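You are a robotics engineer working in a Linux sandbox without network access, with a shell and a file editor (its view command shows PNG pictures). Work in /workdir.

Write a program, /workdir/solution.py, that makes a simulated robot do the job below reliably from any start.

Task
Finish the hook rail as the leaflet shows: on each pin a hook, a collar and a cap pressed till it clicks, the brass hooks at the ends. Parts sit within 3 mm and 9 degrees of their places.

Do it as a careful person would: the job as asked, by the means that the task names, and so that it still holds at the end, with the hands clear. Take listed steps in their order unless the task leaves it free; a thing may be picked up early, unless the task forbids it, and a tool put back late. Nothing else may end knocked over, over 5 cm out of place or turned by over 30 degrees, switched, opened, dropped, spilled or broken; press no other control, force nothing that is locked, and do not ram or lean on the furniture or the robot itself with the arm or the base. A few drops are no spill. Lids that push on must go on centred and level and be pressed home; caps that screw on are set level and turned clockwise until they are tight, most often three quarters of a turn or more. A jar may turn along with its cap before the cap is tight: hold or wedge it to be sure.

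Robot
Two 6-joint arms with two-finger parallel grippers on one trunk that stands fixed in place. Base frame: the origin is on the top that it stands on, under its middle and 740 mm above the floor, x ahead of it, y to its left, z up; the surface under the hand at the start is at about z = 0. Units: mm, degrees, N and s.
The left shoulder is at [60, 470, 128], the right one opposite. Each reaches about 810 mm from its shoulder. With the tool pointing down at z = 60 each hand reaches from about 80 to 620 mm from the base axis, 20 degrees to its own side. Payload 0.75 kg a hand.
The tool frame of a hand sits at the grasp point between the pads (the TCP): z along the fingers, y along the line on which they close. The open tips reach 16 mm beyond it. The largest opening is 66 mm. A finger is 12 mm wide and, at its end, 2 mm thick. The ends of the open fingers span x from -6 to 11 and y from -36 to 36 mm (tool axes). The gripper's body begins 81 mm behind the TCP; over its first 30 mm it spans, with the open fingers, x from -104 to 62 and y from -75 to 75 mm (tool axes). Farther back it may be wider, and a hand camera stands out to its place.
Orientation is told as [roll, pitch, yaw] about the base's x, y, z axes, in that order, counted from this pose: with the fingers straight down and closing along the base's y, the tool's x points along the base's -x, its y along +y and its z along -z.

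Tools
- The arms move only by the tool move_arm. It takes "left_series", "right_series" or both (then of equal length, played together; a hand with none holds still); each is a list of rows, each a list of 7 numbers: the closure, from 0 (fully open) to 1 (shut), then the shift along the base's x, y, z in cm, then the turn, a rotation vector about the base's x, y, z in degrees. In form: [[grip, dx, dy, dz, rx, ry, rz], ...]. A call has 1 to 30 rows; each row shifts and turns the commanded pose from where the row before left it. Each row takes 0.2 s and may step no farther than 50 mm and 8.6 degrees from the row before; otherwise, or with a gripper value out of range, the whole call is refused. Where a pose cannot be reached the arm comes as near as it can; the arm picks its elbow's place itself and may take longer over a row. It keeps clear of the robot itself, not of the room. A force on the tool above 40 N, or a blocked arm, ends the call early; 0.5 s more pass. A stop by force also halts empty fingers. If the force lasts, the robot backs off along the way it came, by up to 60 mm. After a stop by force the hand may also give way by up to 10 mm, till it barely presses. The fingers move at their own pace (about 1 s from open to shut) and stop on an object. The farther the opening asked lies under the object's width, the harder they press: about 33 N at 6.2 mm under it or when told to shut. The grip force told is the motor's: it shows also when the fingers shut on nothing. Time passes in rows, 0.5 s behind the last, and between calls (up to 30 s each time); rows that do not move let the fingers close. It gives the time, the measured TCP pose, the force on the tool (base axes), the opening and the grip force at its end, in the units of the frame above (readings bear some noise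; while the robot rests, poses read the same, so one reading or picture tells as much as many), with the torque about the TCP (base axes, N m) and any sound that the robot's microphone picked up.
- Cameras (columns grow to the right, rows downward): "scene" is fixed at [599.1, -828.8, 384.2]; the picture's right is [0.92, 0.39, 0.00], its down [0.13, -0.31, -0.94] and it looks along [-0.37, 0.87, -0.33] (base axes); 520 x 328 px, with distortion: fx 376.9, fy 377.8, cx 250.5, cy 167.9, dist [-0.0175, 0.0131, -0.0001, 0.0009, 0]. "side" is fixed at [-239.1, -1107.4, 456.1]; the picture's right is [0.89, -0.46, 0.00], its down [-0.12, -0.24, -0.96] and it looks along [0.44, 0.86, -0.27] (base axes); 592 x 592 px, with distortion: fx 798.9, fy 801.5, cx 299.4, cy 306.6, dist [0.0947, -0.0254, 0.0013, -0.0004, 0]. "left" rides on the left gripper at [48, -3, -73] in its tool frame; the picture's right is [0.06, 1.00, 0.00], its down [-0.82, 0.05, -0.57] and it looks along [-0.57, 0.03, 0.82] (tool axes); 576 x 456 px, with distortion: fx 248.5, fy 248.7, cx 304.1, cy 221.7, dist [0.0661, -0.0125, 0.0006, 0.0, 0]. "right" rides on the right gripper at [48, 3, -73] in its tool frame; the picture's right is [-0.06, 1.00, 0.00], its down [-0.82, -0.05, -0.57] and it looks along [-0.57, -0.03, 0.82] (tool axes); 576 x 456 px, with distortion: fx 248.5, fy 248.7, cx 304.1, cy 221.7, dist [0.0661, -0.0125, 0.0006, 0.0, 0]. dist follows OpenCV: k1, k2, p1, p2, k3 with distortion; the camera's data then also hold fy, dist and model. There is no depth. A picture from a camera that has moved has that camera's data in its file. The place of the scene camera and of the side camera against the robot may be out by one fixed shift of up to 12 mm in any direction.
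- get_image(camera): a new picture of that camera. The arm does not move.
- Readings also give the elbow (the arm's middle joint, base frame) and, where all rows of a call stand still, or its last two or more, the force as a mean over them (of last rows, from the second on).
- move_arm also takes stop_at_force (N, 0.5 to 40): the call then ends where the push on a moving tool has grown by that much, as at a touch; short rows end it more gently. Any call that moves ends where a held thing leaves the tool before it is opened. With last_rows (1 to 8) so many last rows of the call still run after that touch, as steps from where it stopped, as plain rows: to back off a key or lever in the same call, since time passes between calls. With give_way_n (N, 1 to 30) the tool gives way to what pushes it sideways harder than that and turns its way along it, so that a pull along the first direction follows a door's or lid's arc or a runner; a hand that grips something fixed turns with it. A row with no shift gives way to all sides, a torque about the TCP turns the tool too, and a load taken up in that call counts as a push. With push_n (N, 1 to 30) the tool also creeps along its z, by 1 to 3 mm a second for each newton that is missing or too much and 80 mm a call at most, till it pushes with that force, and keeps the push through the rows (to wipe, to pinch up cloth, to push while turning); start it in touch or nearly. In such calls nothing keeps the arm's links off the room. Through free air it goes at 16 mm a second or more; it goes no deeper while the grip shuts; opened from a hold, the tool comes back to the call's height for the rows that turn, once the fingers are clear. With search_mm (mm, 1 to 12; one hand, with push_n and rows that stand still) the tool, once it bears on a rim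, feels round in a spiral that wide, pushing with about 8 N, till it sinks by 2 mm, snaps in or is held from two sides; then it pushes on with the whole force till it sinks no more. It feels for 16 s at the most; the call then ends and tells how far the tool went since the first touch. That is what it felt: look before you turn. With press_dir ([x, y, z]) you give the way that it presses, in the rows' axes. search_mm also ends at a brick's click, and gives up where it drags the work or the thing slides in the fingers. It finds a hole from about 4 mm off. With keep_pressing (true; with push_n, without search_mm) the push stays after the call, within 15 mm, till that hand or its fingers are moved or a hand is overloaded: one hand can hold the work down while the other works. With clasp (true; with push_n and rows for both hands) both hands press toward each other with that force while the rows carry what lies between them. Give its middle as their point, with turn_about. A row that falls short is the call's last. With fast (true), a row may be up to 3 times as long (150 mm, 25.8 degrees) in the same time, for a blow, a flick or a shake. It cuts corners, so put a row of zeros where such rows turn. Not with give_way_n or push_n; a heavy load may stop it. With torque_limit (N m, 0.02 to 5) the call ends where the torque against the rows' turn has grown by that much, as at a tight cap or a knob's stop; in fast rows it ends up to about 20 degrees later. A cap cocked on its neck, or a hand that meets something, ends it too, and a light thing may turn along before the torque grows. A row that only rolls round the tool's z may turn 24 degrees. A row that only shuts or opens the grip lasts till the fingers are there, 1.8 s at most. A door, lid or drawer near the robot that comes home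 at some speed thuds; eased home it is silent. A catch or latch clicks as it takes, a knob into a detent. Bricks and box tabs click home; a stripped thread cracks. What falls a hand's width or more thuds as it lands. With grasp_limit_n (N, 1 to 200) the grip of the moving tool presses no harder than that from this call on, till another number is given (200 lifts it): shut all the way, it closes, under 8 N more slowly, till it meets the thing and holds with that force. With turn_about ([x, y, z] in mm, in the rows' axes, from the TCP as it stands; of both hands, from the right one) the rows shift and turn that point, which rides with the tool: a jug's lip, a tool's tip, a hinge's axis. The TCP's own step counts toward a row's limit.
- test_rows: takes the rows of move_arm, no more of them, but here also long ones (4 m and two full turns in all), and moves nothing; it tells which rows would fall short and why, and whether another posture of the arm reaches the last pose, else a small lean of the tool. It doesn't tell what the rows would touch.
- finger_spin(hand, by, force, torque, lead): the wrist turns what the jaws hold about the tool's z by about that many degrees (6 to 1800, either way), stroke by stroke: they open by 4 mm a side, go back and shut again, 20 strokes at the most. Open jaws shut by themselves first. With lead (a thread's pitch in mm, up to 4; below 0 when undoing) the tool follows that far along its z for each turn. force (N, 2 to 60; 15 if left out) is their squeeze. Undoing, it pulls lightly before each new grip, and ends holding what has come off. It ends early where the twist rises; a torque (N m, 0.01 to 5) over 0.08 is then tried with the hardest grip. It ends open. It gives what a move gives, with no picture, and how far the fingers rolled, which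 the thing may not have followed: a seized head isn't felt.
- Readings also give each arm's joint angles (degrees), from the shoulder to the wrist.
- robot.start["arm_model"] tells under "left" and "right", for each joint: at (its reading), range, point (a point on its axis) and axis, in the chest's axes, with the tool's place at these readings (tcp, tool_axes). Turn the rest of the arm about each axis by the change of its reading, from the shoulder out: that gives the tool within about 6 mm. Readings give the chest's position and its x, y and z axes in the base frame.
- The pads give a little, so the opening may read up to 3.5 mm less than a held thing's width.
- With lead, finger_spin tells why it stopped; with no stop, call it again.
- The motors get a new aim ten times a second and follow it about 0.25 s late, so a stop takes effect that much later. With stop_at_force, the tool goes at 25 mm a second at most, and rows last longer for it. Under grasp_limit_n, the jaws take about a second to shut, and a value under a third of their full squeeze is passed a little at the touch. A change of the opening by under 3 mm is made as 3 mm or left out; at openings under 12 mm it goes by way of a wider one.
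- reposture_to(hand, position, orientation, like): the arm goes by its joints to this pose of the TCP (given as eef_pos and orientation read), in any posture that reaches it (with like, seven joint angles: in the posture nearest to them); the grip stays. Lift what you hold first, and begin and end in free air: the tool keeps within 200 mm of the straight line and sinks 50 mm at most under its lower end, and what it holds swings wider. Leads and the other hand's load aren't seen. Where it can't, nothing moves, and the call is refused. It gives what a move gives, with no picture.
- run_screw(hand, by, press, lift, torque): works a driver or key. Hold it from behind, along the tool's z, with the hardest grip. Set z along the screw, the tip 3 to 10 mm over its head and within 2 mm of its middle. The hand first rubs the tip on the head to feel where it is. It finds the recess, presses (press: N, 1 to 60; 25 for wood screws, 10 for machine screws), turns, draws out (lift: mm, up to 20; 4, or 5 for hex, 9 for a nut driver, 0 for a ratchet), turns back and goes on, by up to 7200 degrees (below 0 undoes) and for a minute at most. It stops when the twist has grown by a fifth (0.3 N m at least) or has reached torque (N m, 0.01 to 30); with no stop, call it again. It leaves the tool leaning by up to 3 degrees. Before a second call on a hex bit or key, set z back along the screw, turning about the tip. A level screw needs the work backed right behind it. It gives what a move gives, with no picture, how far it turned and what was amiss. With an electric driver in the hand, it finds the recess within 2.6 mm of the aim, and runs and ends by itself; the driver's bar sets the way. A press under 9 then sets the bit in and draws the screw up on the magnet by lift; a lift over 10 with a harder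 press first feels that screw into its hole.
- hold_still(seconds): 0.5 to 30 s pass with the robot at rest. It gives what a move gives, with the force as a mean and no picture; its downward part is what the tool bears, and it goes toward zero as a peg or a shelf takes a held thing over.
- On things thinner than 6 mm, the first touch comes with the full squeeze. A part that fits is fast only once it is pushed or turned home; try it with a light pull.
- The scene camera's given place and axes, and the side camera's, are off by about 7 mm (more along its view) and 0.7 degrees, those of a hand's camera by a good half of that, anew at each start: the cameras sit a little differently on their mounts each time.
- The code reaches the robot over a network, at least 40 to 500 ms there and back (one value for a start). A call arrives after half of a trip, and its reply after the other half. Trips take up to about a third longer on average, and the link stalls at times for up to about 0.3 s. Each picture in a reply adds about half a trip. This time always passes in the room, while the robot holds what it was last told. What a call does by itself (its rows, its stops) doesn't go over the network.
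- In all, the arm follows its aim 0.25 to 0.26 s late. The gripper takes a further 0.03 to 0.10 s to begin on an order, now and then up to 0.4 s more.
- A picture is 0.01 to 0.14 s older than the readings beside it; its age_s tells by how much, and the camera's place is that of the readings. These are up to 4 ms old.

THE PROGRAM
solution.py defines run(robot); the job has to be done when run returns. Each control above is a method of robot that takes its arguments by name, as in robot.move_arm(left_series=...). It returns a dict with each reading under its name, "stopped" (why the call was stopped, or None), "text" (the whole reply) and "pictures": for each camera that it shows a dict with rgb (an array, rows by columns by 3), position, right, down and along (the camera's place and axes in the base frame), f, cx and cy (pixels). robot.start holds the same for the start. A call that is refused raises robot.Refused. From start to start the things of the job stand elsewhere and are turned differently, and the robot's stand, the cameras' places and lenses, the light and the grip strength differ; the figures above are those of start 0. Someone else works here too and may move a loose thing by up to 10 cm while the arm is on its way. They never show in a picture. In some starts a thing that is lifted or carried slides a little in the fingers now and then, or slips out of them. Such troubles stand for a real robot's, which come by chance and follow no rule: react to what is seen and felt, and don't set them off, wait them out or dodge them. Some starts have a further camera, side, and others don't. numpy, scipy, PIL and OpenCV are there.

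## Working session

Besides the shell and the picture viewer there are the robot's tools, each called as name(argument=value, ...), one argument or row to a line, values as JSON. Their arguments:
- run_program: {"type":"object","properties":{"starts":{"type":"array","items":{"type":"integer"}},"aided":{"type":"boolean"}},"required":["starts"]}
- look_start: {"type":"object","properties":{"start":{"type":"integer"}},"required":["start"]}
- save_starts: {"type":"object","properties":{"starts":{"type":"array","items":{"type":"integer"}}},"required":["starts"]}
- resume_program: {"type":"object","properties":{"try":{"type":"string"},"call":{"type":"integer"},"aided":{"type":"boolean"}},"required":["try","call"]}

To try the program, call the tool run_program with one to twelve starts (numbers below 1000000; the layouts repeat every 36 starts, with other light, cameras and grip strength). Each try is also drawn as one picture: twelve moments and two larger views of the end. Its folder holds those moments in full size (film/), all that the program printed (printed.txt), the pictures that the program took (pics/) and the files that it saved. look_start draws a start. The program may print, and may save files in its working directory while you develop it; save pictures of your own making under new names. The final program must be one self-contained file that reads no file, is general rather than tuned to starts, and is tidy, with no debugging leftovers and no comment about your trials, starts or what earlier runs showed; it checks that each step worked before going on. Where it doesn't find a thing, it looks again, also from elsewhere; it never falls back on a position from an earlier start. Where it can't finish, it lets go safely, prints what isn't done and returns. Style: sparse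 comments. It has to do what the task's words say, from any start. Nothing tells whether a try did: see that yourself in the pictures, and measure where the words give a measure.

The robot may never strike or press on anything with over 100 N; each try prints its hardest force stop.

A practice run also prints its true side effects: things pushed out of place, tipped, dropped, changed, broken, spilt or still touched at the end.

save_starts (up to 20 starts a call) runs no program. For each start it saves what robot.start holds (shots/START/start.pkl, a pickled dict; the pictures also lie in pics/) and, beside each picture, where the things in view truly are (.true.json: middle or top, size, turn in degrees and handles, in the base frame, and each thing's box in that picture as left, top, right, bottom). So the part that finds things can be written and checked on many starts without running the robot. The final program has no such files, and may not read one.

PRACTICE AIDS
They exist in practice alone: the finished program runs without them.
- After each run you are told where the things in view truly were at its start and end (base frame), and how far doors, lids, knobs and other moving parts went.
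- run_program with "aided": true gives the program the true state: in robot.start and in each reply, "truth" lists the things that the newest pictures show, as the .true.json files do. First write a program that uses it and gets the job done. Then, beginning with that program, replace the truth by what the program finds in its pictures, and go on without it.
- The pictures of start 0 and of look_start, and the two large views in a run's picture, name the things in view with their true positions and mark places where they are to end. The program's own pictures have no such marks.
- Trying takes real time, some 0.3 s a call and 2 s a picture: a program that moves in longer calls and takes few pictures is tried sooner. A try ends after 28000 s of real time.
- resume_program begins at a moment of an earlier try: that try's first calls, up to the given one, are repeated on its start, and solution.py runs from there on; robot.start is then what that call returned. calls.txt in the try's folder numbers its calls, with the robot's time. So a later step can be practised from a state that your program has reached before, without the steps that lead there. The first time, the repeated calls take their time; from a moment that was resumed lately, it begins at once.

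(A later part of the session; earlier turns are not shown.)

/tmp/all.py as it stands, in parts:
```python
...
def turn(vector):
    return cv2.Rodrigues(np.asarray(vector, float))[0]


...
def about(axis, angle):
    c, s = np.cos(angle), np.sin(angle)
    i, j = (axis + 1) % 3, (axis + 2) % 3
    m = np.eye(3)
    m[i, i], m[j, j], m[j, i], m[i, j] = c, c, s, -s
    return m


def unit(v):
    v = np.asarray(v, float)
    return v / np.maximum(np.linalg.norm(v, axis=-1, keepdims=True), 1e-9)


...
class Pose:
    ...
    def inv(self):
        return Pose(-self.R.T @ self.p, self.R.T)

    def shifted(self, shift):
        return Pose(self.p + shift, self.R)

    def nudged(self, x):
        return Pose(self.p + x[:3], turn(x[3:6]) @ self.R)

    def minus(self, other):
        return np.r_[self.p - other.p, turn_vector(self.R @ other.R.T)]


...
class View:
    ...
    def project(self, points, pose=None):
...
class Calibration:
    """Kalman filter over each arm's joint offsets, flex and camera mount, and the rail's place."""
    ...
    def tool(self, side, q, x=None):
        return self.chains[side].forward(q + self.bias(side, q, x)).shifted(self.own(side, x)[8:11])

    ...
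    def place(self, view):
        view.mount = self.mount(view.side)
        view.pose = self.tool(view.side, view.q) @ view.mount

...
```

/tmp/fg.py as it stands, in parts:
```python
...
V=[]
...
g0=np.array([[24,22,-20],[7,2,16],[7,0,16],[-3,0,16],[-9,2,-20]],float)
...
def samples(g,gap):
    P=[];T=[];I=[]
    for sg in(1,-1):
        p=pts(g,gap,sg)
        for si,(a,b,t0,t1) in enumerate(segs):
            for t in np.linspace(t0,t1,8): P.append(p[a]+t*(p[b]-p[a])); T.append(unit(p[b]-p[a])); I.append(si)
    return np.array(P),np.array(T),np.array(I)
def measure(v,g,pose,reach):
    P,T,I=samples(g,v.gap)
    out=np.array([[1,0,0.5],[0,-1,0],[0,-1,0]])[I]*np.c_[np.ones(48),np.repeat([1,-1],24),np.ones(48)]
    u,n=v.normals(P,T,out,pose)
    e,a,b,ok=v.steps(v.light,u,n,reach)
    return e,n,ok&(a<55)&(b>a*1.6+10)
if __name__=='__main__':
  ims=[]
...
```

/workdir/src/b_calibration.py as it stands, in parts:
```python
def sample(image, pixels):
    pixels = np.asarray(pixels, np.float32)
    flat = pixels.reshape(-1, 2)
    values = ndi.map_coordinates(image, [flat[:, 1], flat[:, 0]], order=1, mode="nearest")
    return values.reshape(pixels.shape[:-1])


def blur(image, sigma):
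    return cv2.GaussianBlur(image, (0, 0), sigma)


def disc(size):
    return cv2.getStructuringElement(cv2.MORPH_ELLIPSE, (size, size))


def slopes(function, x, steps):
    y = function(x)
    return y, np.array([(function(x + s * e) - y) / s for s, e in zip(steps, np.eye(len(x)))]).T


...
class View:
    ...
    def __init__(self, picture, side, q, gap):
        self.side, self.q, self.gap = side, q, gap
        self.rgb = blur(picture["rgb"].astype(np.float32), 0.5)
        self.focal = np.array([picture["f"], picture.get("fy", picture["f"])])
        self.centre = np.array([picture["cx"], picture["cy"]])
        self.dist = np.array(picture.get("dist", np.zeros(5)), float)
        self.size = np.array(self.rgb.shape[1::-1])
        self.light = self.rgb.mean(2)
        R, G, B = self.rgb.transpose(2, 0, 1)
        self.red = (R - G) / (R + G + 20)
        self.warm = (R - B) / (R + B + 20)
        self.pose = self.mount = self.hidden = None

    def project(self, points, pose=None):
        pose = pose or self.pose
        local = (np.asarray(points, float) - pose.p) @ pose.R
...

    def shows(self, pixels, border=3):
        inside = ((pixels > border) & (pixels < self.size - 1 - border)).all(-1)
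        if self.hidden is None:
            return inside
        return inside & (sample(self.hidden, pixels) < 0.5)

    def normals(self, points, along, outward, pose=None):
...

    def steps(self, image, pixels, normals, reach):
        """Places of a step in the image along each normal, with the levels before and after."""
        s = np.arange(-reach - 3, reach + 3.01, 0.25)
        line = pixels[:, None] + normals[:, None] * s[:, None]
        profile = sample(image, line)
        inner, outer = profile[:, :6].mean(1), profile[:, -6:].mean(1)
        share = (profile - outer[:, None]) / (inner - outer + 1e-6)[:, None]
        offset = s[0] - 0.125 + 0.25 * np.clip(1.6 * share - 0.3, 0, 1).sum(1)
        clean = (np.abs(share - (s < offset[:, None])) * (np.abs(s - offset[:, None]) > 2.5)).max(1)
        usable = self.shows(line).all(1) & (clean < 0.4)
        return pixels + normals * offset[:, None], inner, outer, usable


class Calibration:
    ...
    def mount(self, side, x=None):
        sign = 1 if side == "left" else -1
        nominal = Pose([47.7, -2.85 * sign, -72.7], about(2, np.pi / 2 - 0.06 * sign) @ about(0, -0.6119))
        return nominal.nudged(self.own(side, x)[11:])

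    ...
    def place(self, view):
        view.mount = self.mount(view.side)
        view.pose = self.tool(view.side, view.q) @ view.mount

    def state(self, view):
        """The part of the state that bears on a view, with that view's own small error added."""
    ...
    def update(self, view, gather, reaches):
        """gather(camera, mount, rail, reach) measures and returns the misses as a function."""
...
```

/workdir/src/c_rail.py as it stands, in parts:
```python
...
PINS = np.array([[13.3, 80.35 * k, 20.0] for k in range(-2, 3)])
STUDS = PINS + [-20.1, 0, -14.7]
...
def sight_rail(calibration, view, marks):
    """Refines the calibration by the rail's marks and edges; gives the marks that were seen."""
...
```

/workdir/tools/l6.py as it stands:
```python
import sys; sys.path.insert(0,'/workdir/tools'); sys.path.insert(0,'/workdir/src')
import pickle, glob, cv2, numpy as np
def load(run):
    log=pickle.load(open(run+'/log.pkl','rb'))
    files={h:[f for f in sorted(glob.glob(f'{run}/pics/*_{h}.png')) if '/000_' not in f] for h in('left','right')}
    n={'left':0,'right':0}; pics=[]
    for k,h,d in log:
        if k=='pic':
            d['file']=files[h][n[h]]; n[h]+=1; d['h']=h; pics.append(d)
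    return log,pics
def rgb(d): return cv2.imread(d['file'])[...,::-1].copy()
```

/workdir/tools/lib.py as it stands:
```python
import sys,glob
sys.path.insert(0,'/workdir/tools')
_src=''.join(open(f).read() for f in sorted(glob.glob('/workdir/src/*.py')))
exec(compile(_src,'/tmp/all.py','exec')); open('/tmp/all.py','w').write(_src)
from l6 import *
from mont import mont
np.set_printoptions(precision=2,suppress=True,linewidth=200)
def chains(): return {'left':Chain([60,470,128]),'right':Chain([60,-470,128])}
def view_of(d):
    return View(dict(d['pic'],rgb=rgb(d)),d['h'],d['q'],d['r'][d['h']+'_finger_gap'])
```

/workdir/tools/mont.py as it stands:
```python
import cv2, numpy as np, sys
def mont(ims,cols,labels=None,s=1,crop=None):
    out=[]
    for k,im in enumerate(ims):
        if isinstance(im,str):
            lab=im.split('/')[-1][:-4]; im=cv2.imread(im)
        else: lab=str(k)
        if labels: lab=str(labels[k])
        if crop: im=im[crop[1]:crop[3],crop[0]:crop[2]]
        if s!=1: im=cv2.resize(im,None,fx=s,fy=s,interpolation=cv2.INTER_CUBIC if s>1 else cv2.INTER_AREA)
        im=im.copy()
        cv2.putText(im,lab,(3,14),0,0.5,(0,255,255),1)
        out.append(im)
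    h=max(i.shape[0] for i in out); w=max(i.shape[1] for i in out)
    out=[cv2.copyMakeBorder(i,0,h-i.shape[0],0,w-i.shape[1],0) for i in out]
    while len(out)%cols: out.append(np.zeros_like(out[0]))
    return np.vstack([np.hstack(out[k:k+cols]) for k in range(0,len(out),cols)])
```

View /tmp/m.png

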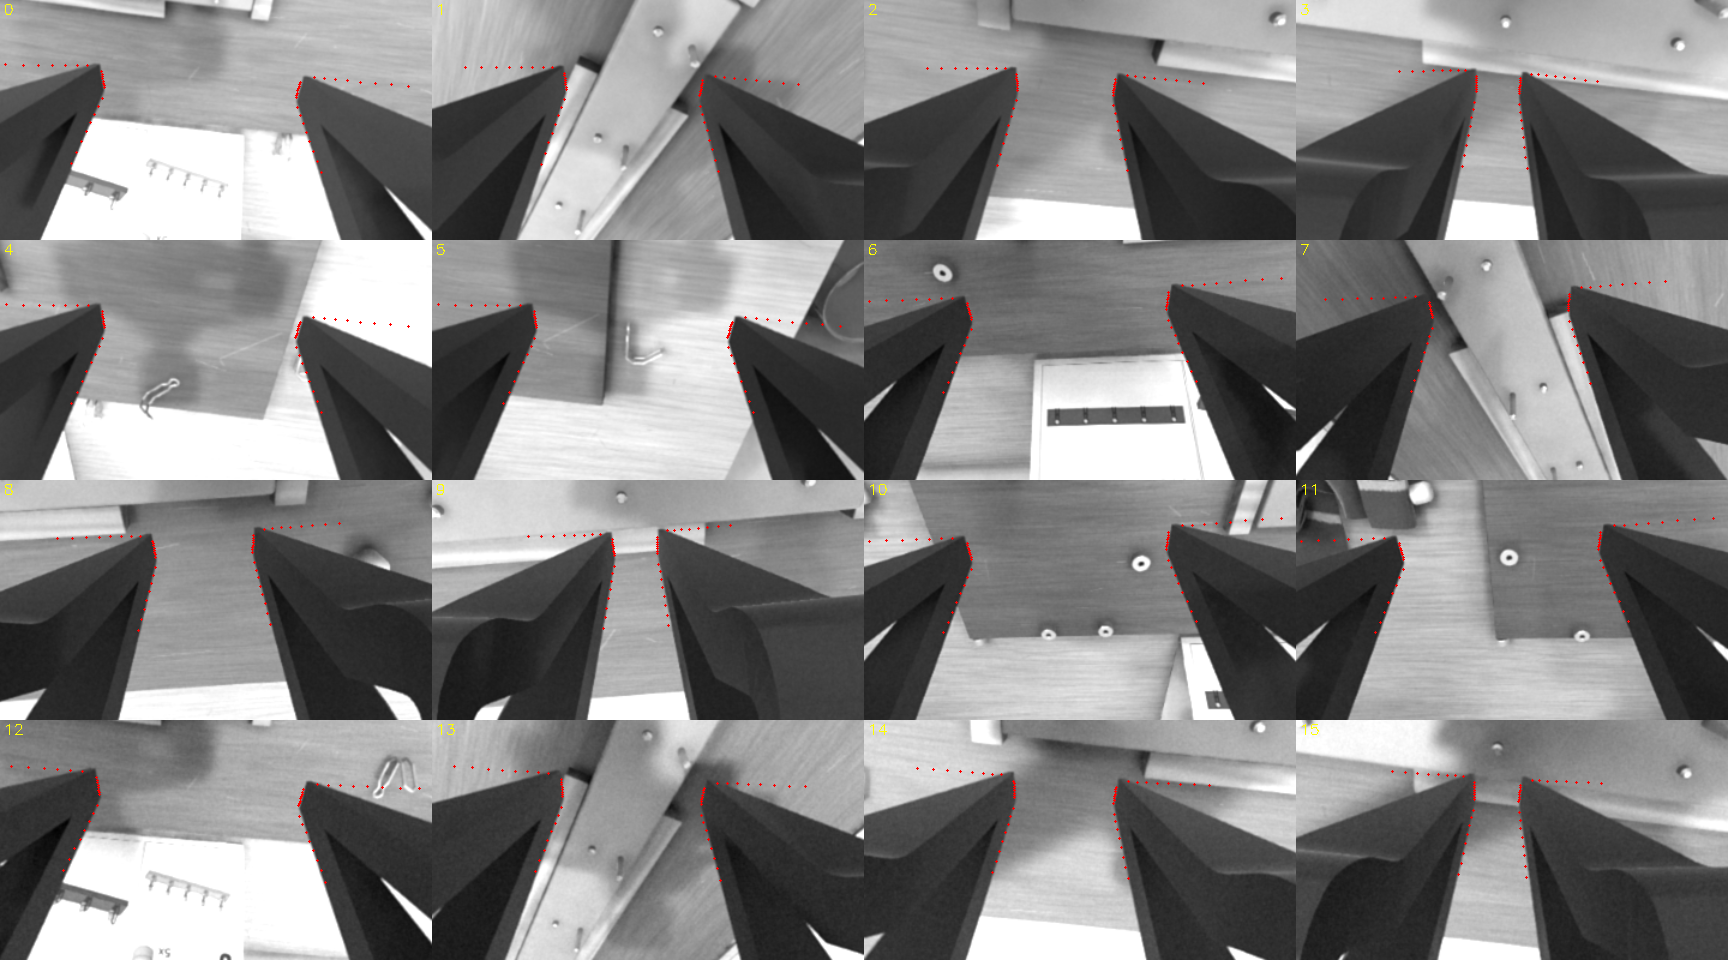

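```bash
cd /workdir; cat > /tmp/fg2.py <<'E'
exec(open('/tmp/fg.py').read().split("if __name__")[0])
g0[0]=[16,20,-20]
free=[(0,0),(0,1),(1,0),(2,1),(3,1),(3,0),(4,0),(4,1)]
def geo(x):
    g=g0.copy()
    for k,(i,j) in enumerate(free): g[i,j]+=x[k]
    g[2,0]=g[1,0]; g[1,1]=g[2,1]+2
    return g
x=np.zeros(len(free)+1+6*20); nf=len(free)+1
sd=np.r_[0.3,0.4,1.5,np.radians([.08,.08,.5])]
def pose(v,x): return v.m0.nudged(x[nf+6*v.k:nf+6*v.k+6])
for reach in (12,6,3,2):
    for v in V: v.M=measure(v,geo(x),pose(v,x),reach)
    def res(x):
        g=geo(x); R=[]
        for v in V:
            e,n,ok=v.M; P,T,I=samples(g,v.gap)
            R.append((((v.project(P,pose(v,x))-e)*n).sum(1)+x[nf-1])[ok]/0.5)
        return np.r_[np.concatenate(R),(x[nf:].reshape(-1,6)/sd).ravel(),x[:nf]/10]
    for it in range(3):
        r=res(x); J=np.zeros((len(r),len(x)))
        for j in range(nf): d=x.copy(); d[j]+=1e-3; J[:,j]=(res(d)-r)/1e-3
        own=np.concatenate([np.full(v.M[2].sum(),v.k) for v in V]+[np.repeat(np.arange(20),6),np.full(nf,-1)])
        for j in range(6):
            d=x.copy(); d[nf+j::6]+=1e-4; col=(res(d)-r)/1e-4
            for k in range(20): J[own==k,nf+6*k+j]=col[own==k]
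        w=1/(1+(r/(reach/1.5))**2); w[-120-nf:]=1
        x-=np.linalg.solve(J.T@(J*w[:,None]),J.T@(w*r))
    r=res(x)[:-120-nf]*0.5
    print(reach,len(r),np.median(np.abs(r)).round(3),r.std().round(3),geo(x).ravel(),x[nf-1].round(2))
X=x[nf:].reshape(-1,6)*[1,1,1,57.3,57.3,57.3]; print(X.mean(0),X.std(0)); print(X[:,2])
g=geo(x)
for v in V[:12]:
    e,n,ok=v.M; P,T,I=samples(g,v.gap); r=((v.project(P,pose(v,x))-e)*n).sum(1)+x[nf-1]
    print(v.gap,np.array([np.median(r[k:k+8][ok[k:k+8]]) if ok[k:k+8].any() else np.nan for k in range(0,48,8)]),ok.sum())
E
python /tmp/fg2.py
```

```text
12 4790 0.178 1.3 [ 15.54  18.2  -20.     8.62   1.55  16.     8.62  -0.45  16.    -1.71  -0.44  16.   -13.96   3.34 -20.  ] -0.95
6 5077 0.144 0.653 [ 15.53  18.23 -20.     8.51   1.69  16.     8.51  -0.31  16.    -1.68  -0.36  16.   -15.1    3.56 -20.  ] -0.8
3 5136 0.118 0.454 [ 15.57  18.14 -20.     8.65   1.63  16.     8.65  -0.37  16.    -1.65  -0.44  16.   -14.59   3.27 -20.  ] -0.98
2 5125 0.109 0.375 [ 15.57  18.24 -20.     8.78   1.57  16.     8.78  -0.43  16.    -1.64  -0.52  16.   -14.47   3.17 -20.  ] -1.15
[0.   0.04 0.99 0.   0.   0.04] [0.16 0.23 0.7  0.04 0.02 0.26]
[ 0.87  0.86  0.23  0.47  1.42  1.28  1.99  1.3   0.82  2.11 -0.23  2.37  0.25  1.15  0.75  0.35  2.05  0.92  0.14  0.74]
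66.0 [-0.01  0.02  0.11  0.03  0.14  0.09] 40
46.1 [-0.07   nan  0.01 -0.06 -1.91  0.03] 35
33.1 [ 0.09 -0.18 -0.05 -0.09  0.   -0.2 ] 48
14.9 [ 0.12  0.05  0.17 -0.25  0.16  0.01] 43
65.8 [ 0.1   0.1  -0.01 -0.11  0.05 -0.19] 48
65.8 [ 0.1  -0.05 -0.01 -0.08  0.05 -0.11] 48
66.0 [-0.1   0.1   0.02 -0.12  0.03  0.07] 46
46.1 [-0.05 -0.   -0.26 -0.1    nan -0.08] 27
33.1 [ 0.04 -0.07 -0.23  0.2  -0.21 -0.13] 47
14.9 [-0.1   0.1   0.01  0.15  0.04  0.1 ] 48
66.0 [ 0.01  0.1  -0.09 -0.02 -0.01  0.01] 46
66.0 [-0.13  0.09 -0.05  0.08  0.03  0.07] 44
```

```bash
cd /workdir; sed -i 's|x\[:nf\]/10\]|x[:nf]/np.r_[[10]*(nf-1),0.01]]|' /tmp/fg2.py; python /tmp/fg2.py | head -7
```

```text
12 4790 0.177 1.3 [ 15.47  17.63 -20.     8.14   1.91  16.     8.14  -0.09  16.    -1.66  -0.06  16.   -13.91   3.64 -20.  ] -0.0
6 5136 0.143 0.601 [ 15.53  17.71 -20.     8.07   1.99  16.     8.07  -0.01  16.    -1.65  -0.03  16.   -15.22   3.89 -20.  ] -0.0
3 5173 0.122 0.396 [ 15.55  17.51 -20.     8.11   2.    16.     8.11  -0.    16.    -1.63  -0.04  16.   -14.72   3.65 -20.  ] -0.0
2 5168 0.111 0.296 [ 15.54  17.51 -20.     8.14   2.    16.     8.14  -0.    16.    -1.61  -0.05  16.   -14.53   3.57 -20.  ] -0.0
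[0.   0.04 1.01 0.   0.   0.04] [0.15 0.22 0.68 0.03 0.02 0.26]
[ 0.88  0.88  0.22  0.56  1.38  1.27  1.98  1.35  0.81  2.12 -0.04  2.46  0.27  1.06  0.72  0.44  2.02  0.89  0.17  0.81]
66.0 [-0.02  0.05  0.18  0.28  0.12  0.08] 40
```

```bash
cd /workdir; python - <<'E'
import sys; sys.path.insert(0,'tools')
from lib import *
F=sorted(glob.glob('runs/003_start0/pics/*_left.png')); print(len(F))
cv2.imwrite('/tmp/m.png',mont(F[1:21],5,s=0.6))
E
```

```text
13
```

View /tmp/m.png

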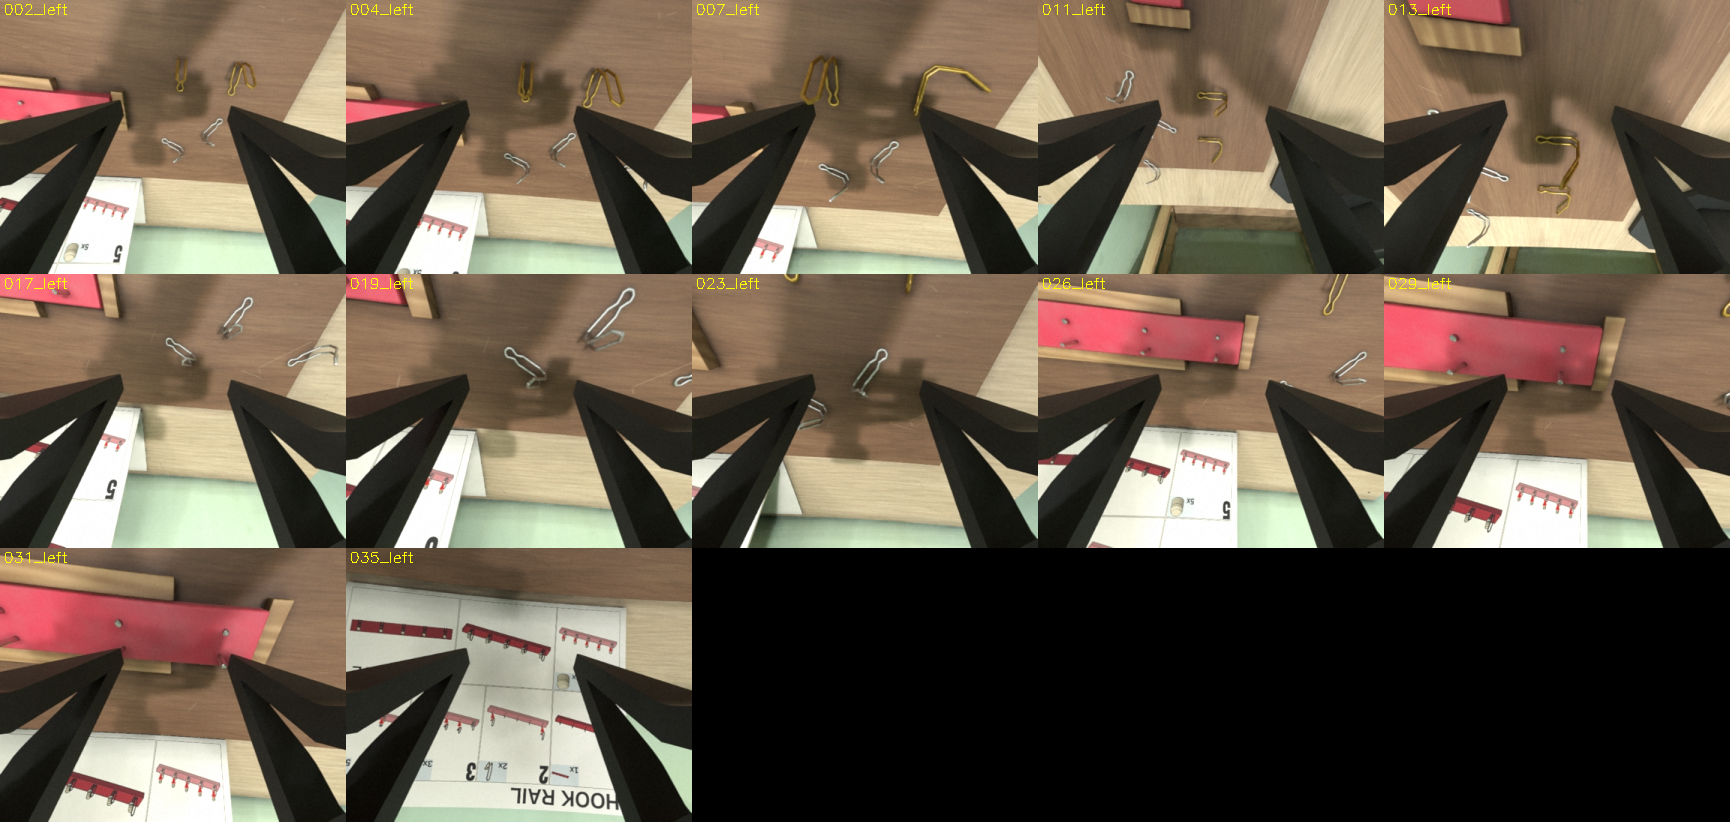

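```bash
cd /workdir; cat > /tmp/v2.py <<'E'
import sys; sys.path.insert(0,'tools')
from lib import *
C=pickle.load(open('/tmp/cal.pkl','rb'))
ims=[];labs=[]
def ortho(v,pose,ext=36,res=0.2):
    a=np.arange(-ext,ext,res); X,Y=np.meshgrid(a,-a); P=pose(np.stack([X,Y,0*X],-1))
    u=v.project(P).astype(np.float32)
    im=cv2.remap(v.rgb[...,::-1].copy(),u[...,0],u[...,1],cv2.INTER_CUBIC)
    im=np.clip(im*(200/np.percentile(im,99.5)),0,255).astype(np.uint8)
    for g in range(-30,31,10):
        for h in range(-30,31,10): cv2.circle(im,(int((g+ext)/res),int((h+ext)/res)),1,(255,0,0),-1)
    return im
for run in sorted(glob.glob('runs/006*')):
    log,pics=load(run); cal=Calibration(chains()); cal.x,cal.P=C[run]
    n=0
    for d in pics:
        if 'hook' not in d['tag']: continue
        v=view_of(d); cal.place(v)
        T=[t for t in d['truth'] if t['name']==d['tag']]
        tp=cal.tool('left',v.q).p
        t=min(T,key=lambda t:np.linalg.norm(np.array(t['centre'])[:2]-tp[:2]))
        if t['tilt']<20 and n>=1: continue
        n+=t['tilt']<20
        z=t['foot_top_z'][0]+1.2 if t['tilt']<20 else 8
        ims.append(ortho(v,Pose([*t['centre'][:2],z],about(2,np.radians(t['yaw']))))); labs.append('%s t%d z%d'%(run[-2:],t['tilt'],t['centre'][2]))
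print(len(ims))
cv2.imwrite('/tmp/m.png',mont(ims[:15],5,labs))
E
python /tmp/v2.py
```

```text
24
```

View /tmp/m.png

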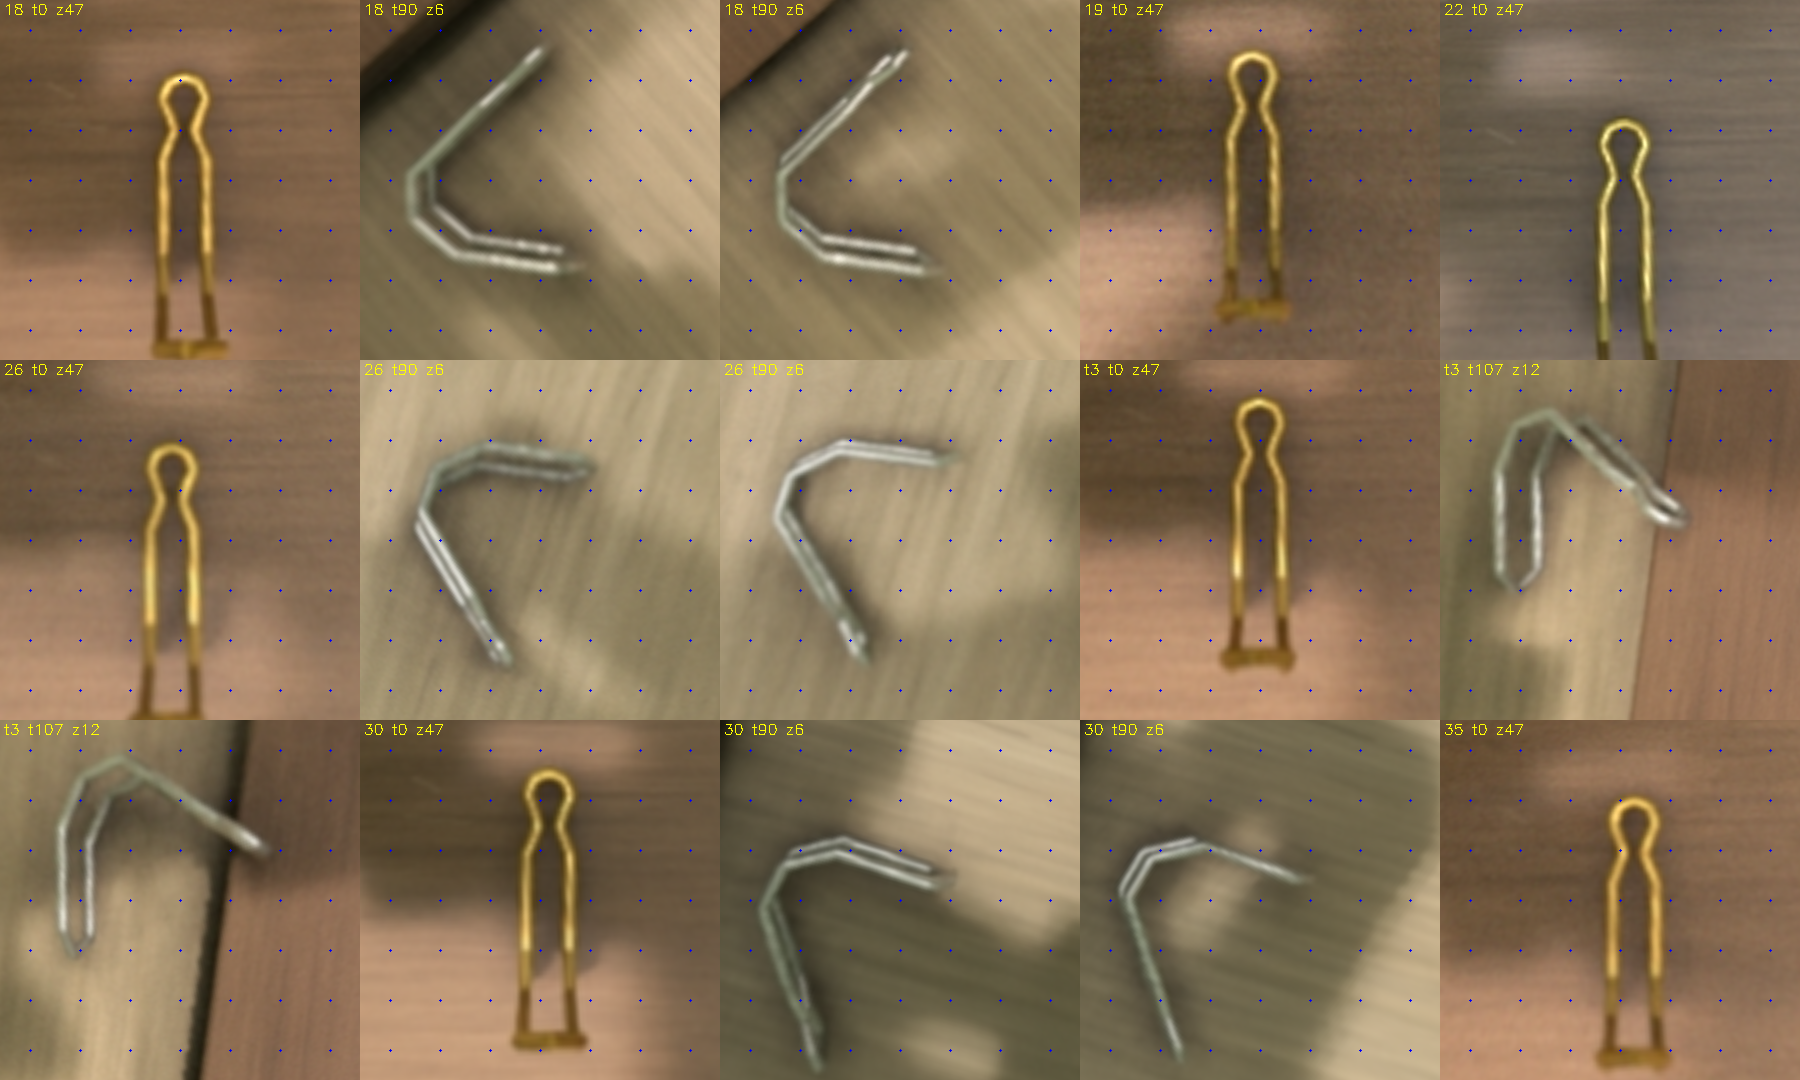

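```bash
cd /workdir; cat >> src/c_rail.py <<'E'


FINGER = np.array([[15.5, 17.5, -20], [8.14, 2, 16], [8.14, 0, 16], [-1.61, 0, 16], [-14.5, 3.6, -20]])


def finger_outline(gap, sign):
    return (FINGER + [0, gap / 2, 0]) * [1, sign, 1]


def hide_fingers(view):
    mask = np.zeros(view.light.shape, np.uint8)
    for sign in (1, -1):
        a, b, c, d, e = finger_outline(view.gap, sign)
        rim = [b + (a - b) * t for t in (1.25, 1, 0.5, 0)] + [c] + [d + (e - d) * t for t in (0, 0.5, 1, 2)]
        pixels = view.project(rim, view.mount)
        side = 4 * view.size[0] * sign
        corners = [[pixels[-1, 0], 2 * view.size[1]], [side, 2 * view.size[1]], [side, pixels[0, 1]]]
        cv2.fillPoly(mask, [np.round(np.r_[pixels, corners]).astype(np.int32)], 1)
    mask[int(0.8 * view.size[1]):] = 1
    view.hidden = cv2.dilate(mask, disc(7))


def sight_fingers(calibration, view):
    """Refines the camera's mount by the outline of the fingers."""
    points, along, outward = [], [], []
    for sign in (1, -1):
        a, b, c, d, e = finger_outline(view.gap, sign)
        for first, last, out in ((b, a, [1, 0, 0.5]), (c, d, [0, -sign, 0]), (d, e, [0, -sign, 0])):
            for t in np.linspace(0.2, 0.75, 6):
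                points.append(first + t * (last - first))
                along.append(unit(last - first))
                outward.append(out)
    points, along, outward = np.array(points), np.array(along), np.array(outward)

    def gather(camera, mount, rail, reach):
        pixels, normals = view.normals(points, along, outward, mount)
        edge, inner, outer, usable = view.steps(view.light, pixels, normals, reach, behind=True)
        usable &= (inner < 60) & (outer > 1.6 * inner + 10)
        if usable.sum() < 20:
            return None
        return lambda camera, mount, rail: ((view.project(points, mount) - edge) * normals).sum(1)[usable] / 0.7
    return calibration.update(view, gather, (8, 3, 2))
E
python - <<'E'
import re
p='/workdir/src/b_calibration.py'; s=open(p).read()
s=s.replace('''    def shows(self, pixels, border=3):
        inside = ((pixels > border) & (pixels < self.size - 1 - border)).all(-1)
        if self.hidden is None:
            return inside
        return inside & (sample(self.hidden, pixels) < 0.5)
''','''    def shows(self, pixels):
        return ((pixels > 3) & (pixels < self.size - 4)).all(-1) & (sample(self.hidden, pixels) == 0)
''')
s=s.replace("def steps(self, image, pixels, normals, reach):","def steps(self, image, pixels, normals, reach, behind=False):")
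s=s.replace("usable = self.shows(line).all(1) & (clean < 0.4)","usable = (behind | self.shows(line).all(1)) & (clean < 0.4)")
s=s.replace('''        view.pose = self.tool(view.side, view.q) @ view.mount
''','''        view.pose = self.tool(view.side, view.q) @ view.mount
        hide_fingers(view)
''')
open(p,'w').write(s)
E
cat > /tmp/cal1.py <<'E'
import sys; sys.path.insert(0,'tools')
from lib import *
import time
if len(sys.argv)>1: Calibration.ARM[8:11]=float(sys.argv[1])
out={}
for run in sorted(glob.glob('runs/006*')):
    log,pics=load(run); cal=Calibration(chains())
    rail=[t for d in pics for t in d['truth'] if 'rail' in t['name']][0]['centre']
    cal.x[-3:-1]=np.array(rail[:2])+[8,-10]
    t=time.time(); s=''; n={'left':0,'right':0}
    for d in pics:
        if d['tag']!='rail': continue
        v=view_of(d); cal.place(v); p0=v.pose
        seen=sight_rail(cal,v,np.r_[PINS,STUDS])
        e=v.pose.minus(cal.tool(v.side,v.q)@v.mount)
        s+=' %d:%.1f'%(len(seen),np.linalg.norm(e[:3]))
        n[v.side]+=1
        if n[v.side]>=4: s+='+-'[not sight_fingers(cal,v)]
    print(run[-2:],s,round(time.time()-t,1),'rail',cal.x[-3:-1]-rail[:2],np.degrees(cal.x[-1]).round(2))
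    for h in('left','right'):
        o=cal.own(h); print('    ',np.degrees(o[:8]),o[8:14],np.degrees(o[14:]))
    out[run]=(cal.x,cal.P)
print(np.sqrt(np.diag(cal.P))[:17]*np.r_[[57.3]*8,[1]*6,[57.3]*3])
pickle.dump(out,open('/tmp/cal.pkl','wb'))
E
python /tmp/cal1.py 4
```

```text
18  8:0.0 6:0.0 7:0.1 4:0.2+ 6:0.2+ 4:0.1+ 5:0.0+ 6:0.0 6:0.0 6:0.0 4:0.2+ 6:0.2+ 2:0.1+ 5:0.1+ 3.5 rail [ 2.77 -0.93] 0.16
     [ 0.91 -0.1   0.33 -2.65 -0.7  -1.53 -0.   -0.01] [1.59 0.39 1.36 5.5  1.34 1.18] [-0.29  0.25 -0.4 ]
     [ 0.87  0.45 -0.4  -2.04 -1.48  0.49 -0.02 -0.  ] [-1.51 -0.55  1.07  0.44  2.15 -0.41] [ 0.22 -0.48  0.05]
19  6:0.0 6:0.0 7:0.1 4:0.2+ 6:0.4+ 2:0.1+ 5:0.1+ 6:0.0 6:0.0 5:0.0 4:0.2+ 7:0.2+ 3:0.1+ 3:0.0+ 3.5 rail [7.27 1.93] 0.25
     [-0.21  0.42 -0.5   1.31 -0.64 -2.61 -0.02 -0.01] [ 0.34 -0.95 -0.38  0.1   2.44  1.43] [-0.02  0.27 -0.13]
     [ 0.23  0.15 -0.3   0.01 -2.63  1.92 -0.01  0.02] [-0.34  0.74  0.2   4.34  2.57 -2.04] [ 0.32 -0.47  0.56]
22  6:0.0 6:0.0 7:0.0 4:0.1+ 6:0.4+ 3:0.2+ 7:0.1+ 6:0.0 6:0.0 5:0.0 4:0.1+ 6:0.1+ 3:0.1+ 4:0.1+ 3.5 rail [-5.83 -0.27] 0.29
     [ 1.06  0.55 -0.26 -2.82  2.59  1.32 -0.01  0.01] [2.06 2.25 2.68 2.13 3.63 4.51] [ 0.13 -0.33 -0.26]
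     [ 0.46  0.2  -0.09 -0.07  0.25 -0.44 -0.02  0.01] [-1.82 -2.42  1.42  5.17 -0.58  3.29] [-0.04 -0.34  0.47]
26  6:0.0 6:0.0 6:0.0 4:0.1+ 6:0.1+ 2:0.1+ 5:0.1+ 6:0.0 6:0.0 6:0.0 4:0.1+ 6:0.1+ 4:0.1+ 5:0.1- 3.3 rail [-1.08  2.64] 0.25
     [-0.86  0.75 -0.32  3.73  0.88  0.05 -0.01 -0.02] [-0.78 -1.8   2.44  2.73  0.79  2.52] [ 0.11 -0.2   0.05]
     [ 0.21  0.35 -0.08 -0.02 -0.13 -5.09 -0.01  0.  ] [ 0.93  1.58  2.28  4.59  1.18 -0.95] [ 0.1  -0.09  0.17]
t3  6:0.0 6:0.0 7:0.0 4:0.1+ 6:0.4+ 3:0.1+ 6:0.1+ 6:0.0 6:0.0 7:0.1 4:0.2+ 7:0.1+ 2:0.2+ 3:0.1+ 3.4 rail [7.53 0.91] 0.1
     [-0.3   0.32 -0.19  0.83 -2.18  1.18 -0.01  0.  ] [-0.12  0.92  1.17  0.07 -1.7   1.55] [ 0.1  -0.04 -0.01]
     [-0.46  0.4  -0.28  1.73 -2.28  4.8  -0.02  0.  ] [ 0.11 -1.11  2.16 -1.97  1.08 -0.4 ] [-0.01  0.15  0.05]
30  8:0.0 6:0.0 7:0.0 4:0.2+ 6:0.2+ 3:0.1+ 4:0.0+ 6:0.0 6:0.0 7:0.1 4:0.1+ 6:0.1+ 3:0.2+ 5:0.2+ 3.3 rail [ 1.55 -0.55] -0.33
     [-0.57  0.21 -0.59  0.76 -1.14  0.53  0.   -0.01] [-1.76 -0.24 -0.61  9.47 -4.07 -5.43] [ 0.05 -0.15  0.07]
     [-0.33  0.44 -0.11  0.47  0.25 -1.98 -0.    0.02] [ 1.87  0.08  3.77  3.35  0.07 -1.59] [-0.19 -0.3  -0.11]
35  8:0.0 6:0.0 8:0.0 4:0.1+ 6:0.0+ 3:0.1+ 6:0.1+ 6:0.0 6:0.0 7:0.0 4:0.1+ 6:0.1+ 3:0.1+ 5:0.1+ 3.4 rail [-0.43 -1.94] -0.12
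     [ 0.74 -0.19  0.02 -3.55 -0.3   0.13 -0.   -0.03] [ 0.17  2.2   0.4  -0.4   4.61 -0.46] [-0.34 -0.34 -0.49]
     [-0.74 -0.06 -0.01  2.01  0.43 -0.51  0.   -0.01] [-0.03 -2.34  1.38 -1.34 -1.23  3.47] [ 0.26 -0.04  0.23]
t5  6:0.0 6:0.0 7:0.0 4:0.2+ 6:0.2+ 2:0.1+ 5:0.1+ 6:0.0 6:0.0 7:0.0 4:0.1+ 7:0.2+ 3:0.1+ 3:0.1+ 3.5 rail [-2.26  2.92] 0.24
     [-0.08  0.78 -0.8   0.45  1.5  -1.79 -0.02 -0.01] [-0.88  2.63  1.06 -4.68 -0.72 -0.08] [-0.05 -0.2   0.08]
     [-1.38  0.11 -0.06  5.29  0.26  2.42 -0.02 -0.01] [ 1.05 -2.86  1.57  1.89  2.05 -2.07] [ 0.16 -0.06  0.34]
t6  6:0.0 6:0.0 6:0.2 3:0.0+ 6:0.1+ 2:0.1+ 2:0.1+ 6:0.0 6:0.0 7:0.0 4:0.1+ 6:0.1+ 2:0.1+ 5:0.1+ 3.4 rail [-2.14  3.51] 0.38
     [-0.58  0.16  0.29  3.03  0.86 -2.6   0.02 -0.01] [-0.25 -1.21  2.45  3.11 -3.3   4.23] [ 0.17 -0.21  0.19]
     [ 0.29  0.47 -0.36  0.63 -0.1   3.38 -0.01 -0.01] [ 0.42  0.98  1.54 -0.63  1.14  2.67] [-0.13 -0.26 -0.01]
t9  8:0.0 6:0.0 8:0.1 4:0.2+ 6:0.1+ 3:0.1+ 2:0.0+ 6:0.0 4:0.0 7:0.0 4:0.1+ 6:0.1+ 2:0.0+ 4:0.0+ 3.4 rail [ 3.84 -1.96] -0.12
     [ 0.28  0.25 -0.56 -1.38 -0.74 -1.8  -0.02 -0.  ] [ 0.32 -0.02 -0.74  3.22 -2.58  1.14] [-0.07 -0.2   0.22]
     [-0.11  0.38 -0.11 -0.25 -0.78  2.46 -0.    0.  ] [-0.24 -0.12  1.85 -0.2  -3.28 -4.38] [-0.24  0.36 -0.27]
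[0.33 0.42 0.34 0.07 0.16 0.15 0.02 0.04 3.78 2.91 1.09 0.1  0.14 0.12 0.05 0.06 0.08]
```

```bash
cd /workdir; cat > src/d_shapes.py <<'E'


def resample(nodes, spacing, lengths=None):
    """Evenly spaced points on a polyline, and the stretch that each lies on."""
    if lengths is None:
        lengths = np.linalg.norm(np.diff(nodes, axis=0), axis=1)
    run = np.r_[0, np.cumsum(lengths)]
    count = max(int(run[-1] / spacing), 8)
    at = (np.arange(count) + 0.5) * run[-1] / count
    points = np.array([np.interp(at, run, column) for column in nodes.T]).T
    return points, np.searchsorted(run, at) - 1


def scale_at(view, point):
    return view.focal[0] / max((point - view.pose.p) @ view.pose.R[:, 2], 30.0)


class Hook:
    """A wire loop. Its origin lies under the middle of the eye; the foot runs along -x."""
    FOOT = [[4.2, 0], [3.4, 2.5], [1.3, 4.0], [-1.3, 4.0], [-7.0, 2.2], [-12.5, 4.3], [-32.5, 4.3]]
    WIRE = 2.2

    def __init__(self, name, arm, colour):
        self.name, self.colour = name, colour
        half = np.r_[np.c_[self.FOOT, np.full(len(self.FOOT), self.WIRE / 2)], arm]
        self.shape(half)

    def shape(self, half):
        self.half = half
        self.nodes = np.r_[half, half[-2::-1] * [1, -1, 1]]
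        self.points, stretch = resample(self.nodes, 2.2)
        self.tangents = unit(np.diff(self.nodes, axis=0))[stretch]
        self.middle = (self.points.min(0) + self.points.max(0)) / 2

    def wires(self, view, scale):
        size = 2 * max(int(3.5 * scale), 3) + 1
        if (self.colour, size) not in view.maps:
            image = view.yellow if self.colour == "brass" else -view.warm
            image = cv2.morphologyEx(blur(image, 0.5), cv2.MORPH_TOPHAT, disc(size))
            view.maps[self.colour, size] = blur(image, size / 11) / 0.08
        return view.maps[self.colour, size]

    def traces(self, view, pose, offsets):
        """Model points, their normals in the picture and the evidence along those normals."""
        scale = scale_at(view, pose(self.middle))
        pixels = view.project(pose(self.points))
        along = view.project(pose(self.points + self.tangents)) - pixels
        normals = unit(along)[:, ::-1] * [-1, 1]
        lines = pixels[:, None] + normals[:, None] * offsets[:, None]
        clear = (np.linalg.norm(along, axis=1) > 0.35 * scale) & view.shows(pixels)
        return self.points[clear], lines[clear], sample(self.wires(view, scale), lines[clear])


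class Round:
    """A body of revolution about z, given by radii and heights, with its base at the origin."""

    def __init__(self, name, profile):
        self.name = name
        self.points = np.vstack([self.ring(r, z) for r, z in profile])
        self.height = profile[-1][1]
        self.middle = np.array([0, 0, self.height / 2])

    @staticmethod
    def ring(radius, z):
        angles = np.arange(36) * np.pi / 18
        return np.c_[radius * np.cos(angles), radius * np.sin(angles), np.full(36, z)]

    def outline(self, view, pose, cloud, offsets):
        pixels = view.project(pose(cloud))
        hull = cv2.convexHull(pixels.astype(np.float32), returnPoints=False).ravel()
        hull = np.r_[hull, hull[0]]
        sides = np.diff(pixels[hull], axis=0)
        lengths = np.linalg.norm(sides, axis=1) + 1e-6
        points, stretch = resample(cloud[hull], 1.3 * scale_at(view, pose.p), lengths)
        normals = unit(sides)[stretch][:, ::-1] * [1, -1]
        pixels = view.project(pose(points))
        clear = view.shows(pixels)
        lines = (pixels[:, None] + normals[:, None] * offsets[:, None])[clear]

        def rise(image):
            return sample(image, lines + normals[clear, None]) - sample(image, lines - normals[clear, None])
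        return points[clear], lines, rise

    def traces(self, view, pose, offsets):
        facing = unit(view.pose.p - pose(self.middle)) @ pose.R[:, 2]
        found = []
        if self.name == "collar":
            face = self.height * (facing > 0)
            cloud = self.ring(7.5, face) if abs(pose.R[2, 2]) > 0.7 else self.points
            points, lines, rise = self.outline(view, pose, cloud, offsets)
            found.append((points, lines, (rise(view.warm) + 0.15 * np.abs(rise(view.bright))) / 0.06))
            holed = abs(facing) > 0.6
        else:
            face, holed = 0.0, facing < -0.6
            points, lines, rise = self.outline(view, pose, self.points, offsets)
            found.append((points, lines, (rise(view.red) - 0.3 * rise(view.bright)) / 0.06))
        if holed:
            points, lines, rise = self.outline(view, pose, self.ring(2.5, face), offsets)
            found.append((points, lines, rise(view.bright) / 0.25))
        return [np.concatenate(column) for column in zip(*found)]


STEEL = Hook("steel hook", [[-38.5, 4.3, 7], [-37.5, 4.3, 18.6], [-24, 4.3, 35], [-22, 0, 38]], "steel")
BRASS = Hook("brass hook", [[-38.5, 4.3, 7], [-37.5, 4.3, 27], [-24, 4.3, 53], [-22, 0, 57]], "brass")
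COLLAR = Round("collar", [(7.5, 0), (7.5, 9)])
CAP = Round("cap", [(7.5, 0), (7.5, 11.5), (6.5, 13.4), (4.5, 15), (2, 15.9), (0, 16)])


def moved(shape, pose, x):
    """The pose shifted by x[:3] and turned by x[3:] about the middle of the shape."""
    R = turn(x[3:]) @ pose.R
    return Pose(pose(shape.middle) + x[:3] - R @ shape.middle, R)


def crests(shape, view, pose, reach):
    """For each model point the nearest strong evidence: pixel, normal, strength and distance."""
    offsets = np.arange(-reach - 1, reach + 1.01, 0.5)
    points, lines, evidence = shape.traces(view, pose, offsets)
    before, here, after = evidence[:, :-2], evidence[:, 1:-1], evidence[:, 2:]
    liking = np.sqrt(np.clip(here, 0, None)) * np.exp(-(offsets[1:-1] / reach) ** 2 / 2)
    best = np.where((here >= before) & (here >= after), liking, -1).argmax(1)
    a, b, c = (m[np.arange(len(best)), best] for m in (before, here, after))
    distance = offsets[best + 1] + 0.25 * np.clip((c - a) / (2 * b - a - c + 1e-9), -1, 1)
    normals = unit(lines[:, -1] - lines[:, 0])
    strength = np.clip(1.5 * b - 0.5, 0, 1) * ((b >= a) & (b >= c))
    return points, lines[:, len(offsets) // 2] + normals * distance[:, None], normals, strength, distance


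def align(shape, views, pose, covariance, reaches=(3.0, 2.0, 1.2, 0.8)):
    """Fits the pose at which the shape appears in each view; covariance ties these together.
    Gives the poses, the share of the model that each view bears out, and the prior's protest."""
    information = np.linalg.inv(covariance)
    x, steps = np.zeros((len(views), 6)), [0.01] * 3 + [1e-3] * 3
    for reach in np.repeat(reaches, 2):
        normal, pull, shares = information.copy(), -information @ x.ravel(), []
        for k, view in enumerate(views):
            scale = scale_at(view, pose(shape.middle))
            span = np.ceil(max(reach * scale, 1.5) * 2) / 2
            points, pixels, normals, strength, distance = crests(shape, view, moved(shape, pose, x[k]), span)
            r, J = slopes(lambda y: ((view.project(moved(shape, pose, y)(points)) - pixels) * normals).sum(1),
                          x[k], steps)
            w = strength / (1 + (2 * r / span) ** 2) ** 2 / 0.6 ** 2
            block = np.s_[6 * k:6 * k + 6]
            normal[block, block] += J.T @ (J * w[:, None])
            pull[block] -= J.T @ (w * r)
            close = np.exp(-(distance / (0.6 + 0.3 * scale)) ** 2 / 2)
            shares.append((strength * close).sum() / max(len(points), 25))
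        x += np.linalg.solve(normal, pull).reshape(-1, 6)
    return [moved(shape, pose, y) for y in x], np.array(shares), x.ravel() @ information @ x.ravel()
E
python - <<'E'
p='/workdir/src/b_calibration.py'; s=open(p).read()
s=s.replace('''        self.warm = (R - B) / (R + B + 20)
''','''        self.warm = (R - B) / (R + B + 20)
        self.yellow = (G - B) / (G + B + 20)
        self.bright = np.log(self.light + 10)
        self.maps = {}
''')
s+='''
    def apparent(self, views, point, spread):
        """Joint covariance of the poses at which a thing at this point appears in the views."""
        rows = []
        for view in views:
            seen = view.pose.inv() @ Pose(point)
            A = slopes(lambda x: (self.tool(view.side, view.q, x) @ self.mount(view.side, x) @ seen)
                       .minus(Pose(point)), self.x, np.full(len(self.x), 1e-5))[1]
            rows.append(A)
        A, n = np.vstack(rows), len(views)
        return (A @ self.P @ A.T + np.kron(np.ones((n, n)), np.diag(spread ** 2))
                + np.kron(np.eye(n), np.diag((2 * self.SHAKE) ** 2)))
'''
open(p,'w').write(s)
E
cat >> tools/lib.py <<'E'
SH={'tall brass hook':BRASS,'short steel hook':STEEL,'metal collar':COLLAR,'cream dome cap':CAP}
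def draw(v,shape,pose,size=70,s=3,col=(0,0,255),im=None):
    c=v.project(pose(shape.middle)); size=int(size*scale_at(v,pose(shape.middle))); s=300/size
    M=np.array([[s,0,150-s*c[0]],[0,s,150-s*c[1]]])
    im=cv2.warpAffine(v.rgb[...,::-1].copy(),M,(300,300),flags=cv2.INTER_CUBIC)
    im=np.clip(im*(220/max(np.percentile(im,99.5),1)),0,255).astype(np.uint8)
    pts,lines,ev=shape.traces(v,pose,np.array([0.]))
    for u in lines[:,0]: cv2.circle(im,tuple(((u*s+M[:,2])*4).astype(int)),4,col,-1,cv2.LINE_AA,2)
    return im
E
cat > /tmp/t1.py <<'E'
import sys; sys.path.insert(0,'tools')
from lib import *
C=pickle.load(open('/tmp/cal.pkl','rb'))
ims=[];labs=[];OBS=[]
for run in sorted(glob.glob('runs/006*')):
    log,pics=load(run); cal=Calibration(chains()); cal.x,cal.P=C[run]
    for n,d in enumerate(pics):
        v=view_of(d); cal.place(v)
        for t in d['truth']:
            if t['name'] not in SH or t['tilt'] not in(0,180): continue
            sh=SH[t['name']]; R=about(2,np.radians(t['yaw']+90))
            c=np.array(t['centre']); z0=t['foot_top_z'][0]
            P=Pose(np.r_[c[:2],z0]-R@np.r_[sh.middle[:2],0],R)
            if not v.shows(v.project(P(sh.points))).all() or np.linalg.norm(v.pose.p-c)>290 or unit(v.pose.p-c)[2]<0.7: continue
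            best=None
            for dx in(-6,0,6):
              for dy in(-6,0,6):
                ps,shares,pr=align(sh,[v],P.shifted([dx,dy,0]),np.diag(np.r_[5,5,3,.02,.02,.05]**2),(4,2,1))
                if best is None or shares[0]>best[1]: best=(ps[0],shares[0])
            e=best[0](sh.middle)-P(sh.middle)
            OBS.append(dict(run=run,n=n,h=d['h'],name=t['name'],c=c,P=P,pose=best[0],share=best[1],e=e,dist=np.linalg.norm(v.pose.p-c),rel=v.pose.inv()@best[0],q=v.q))
            if len(OBS)%9==0: ims.append(draw(v,sh,best[0],70 if 'hook' in t['name'] else 30)); labs.append('%s %.2f'%(run[-2:],best[1]))
    print(run,len(OBS),flush=True)
pickle.dump(OBS,open('/tmp/obs.pkl','wb'))
for nm in SH: print(nm,np.percentile([o['share'] for o in OBS if o['name']==nm],[2,10,50,90]))
cv2.imwrite('/tmp/m.png',mont(ims[:40],8,labs,s=0.75))
E
time python /tmp/t1.py
```

```text
runs/006_start18 64
runs/006_start19 117
runs/006_start22 183
runs/006_start26 258
runs/006_start3 319
runs/006_start30 385
runs/006_start35 454
runs/006_start5 528
runs/006_start6 602
runs/006_start9 658
tall brass hook [0.6  0.64 0.84 0.94]
short steel hook [0.28 0.43 0.68 0.85]
metal collar [0.83 0.86 0.93 0.98]
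cream dome cap [0.7  0.84 0.99 0.99]
real	1m17.452s
user	1m16.744s
sys	0m0.563s
```

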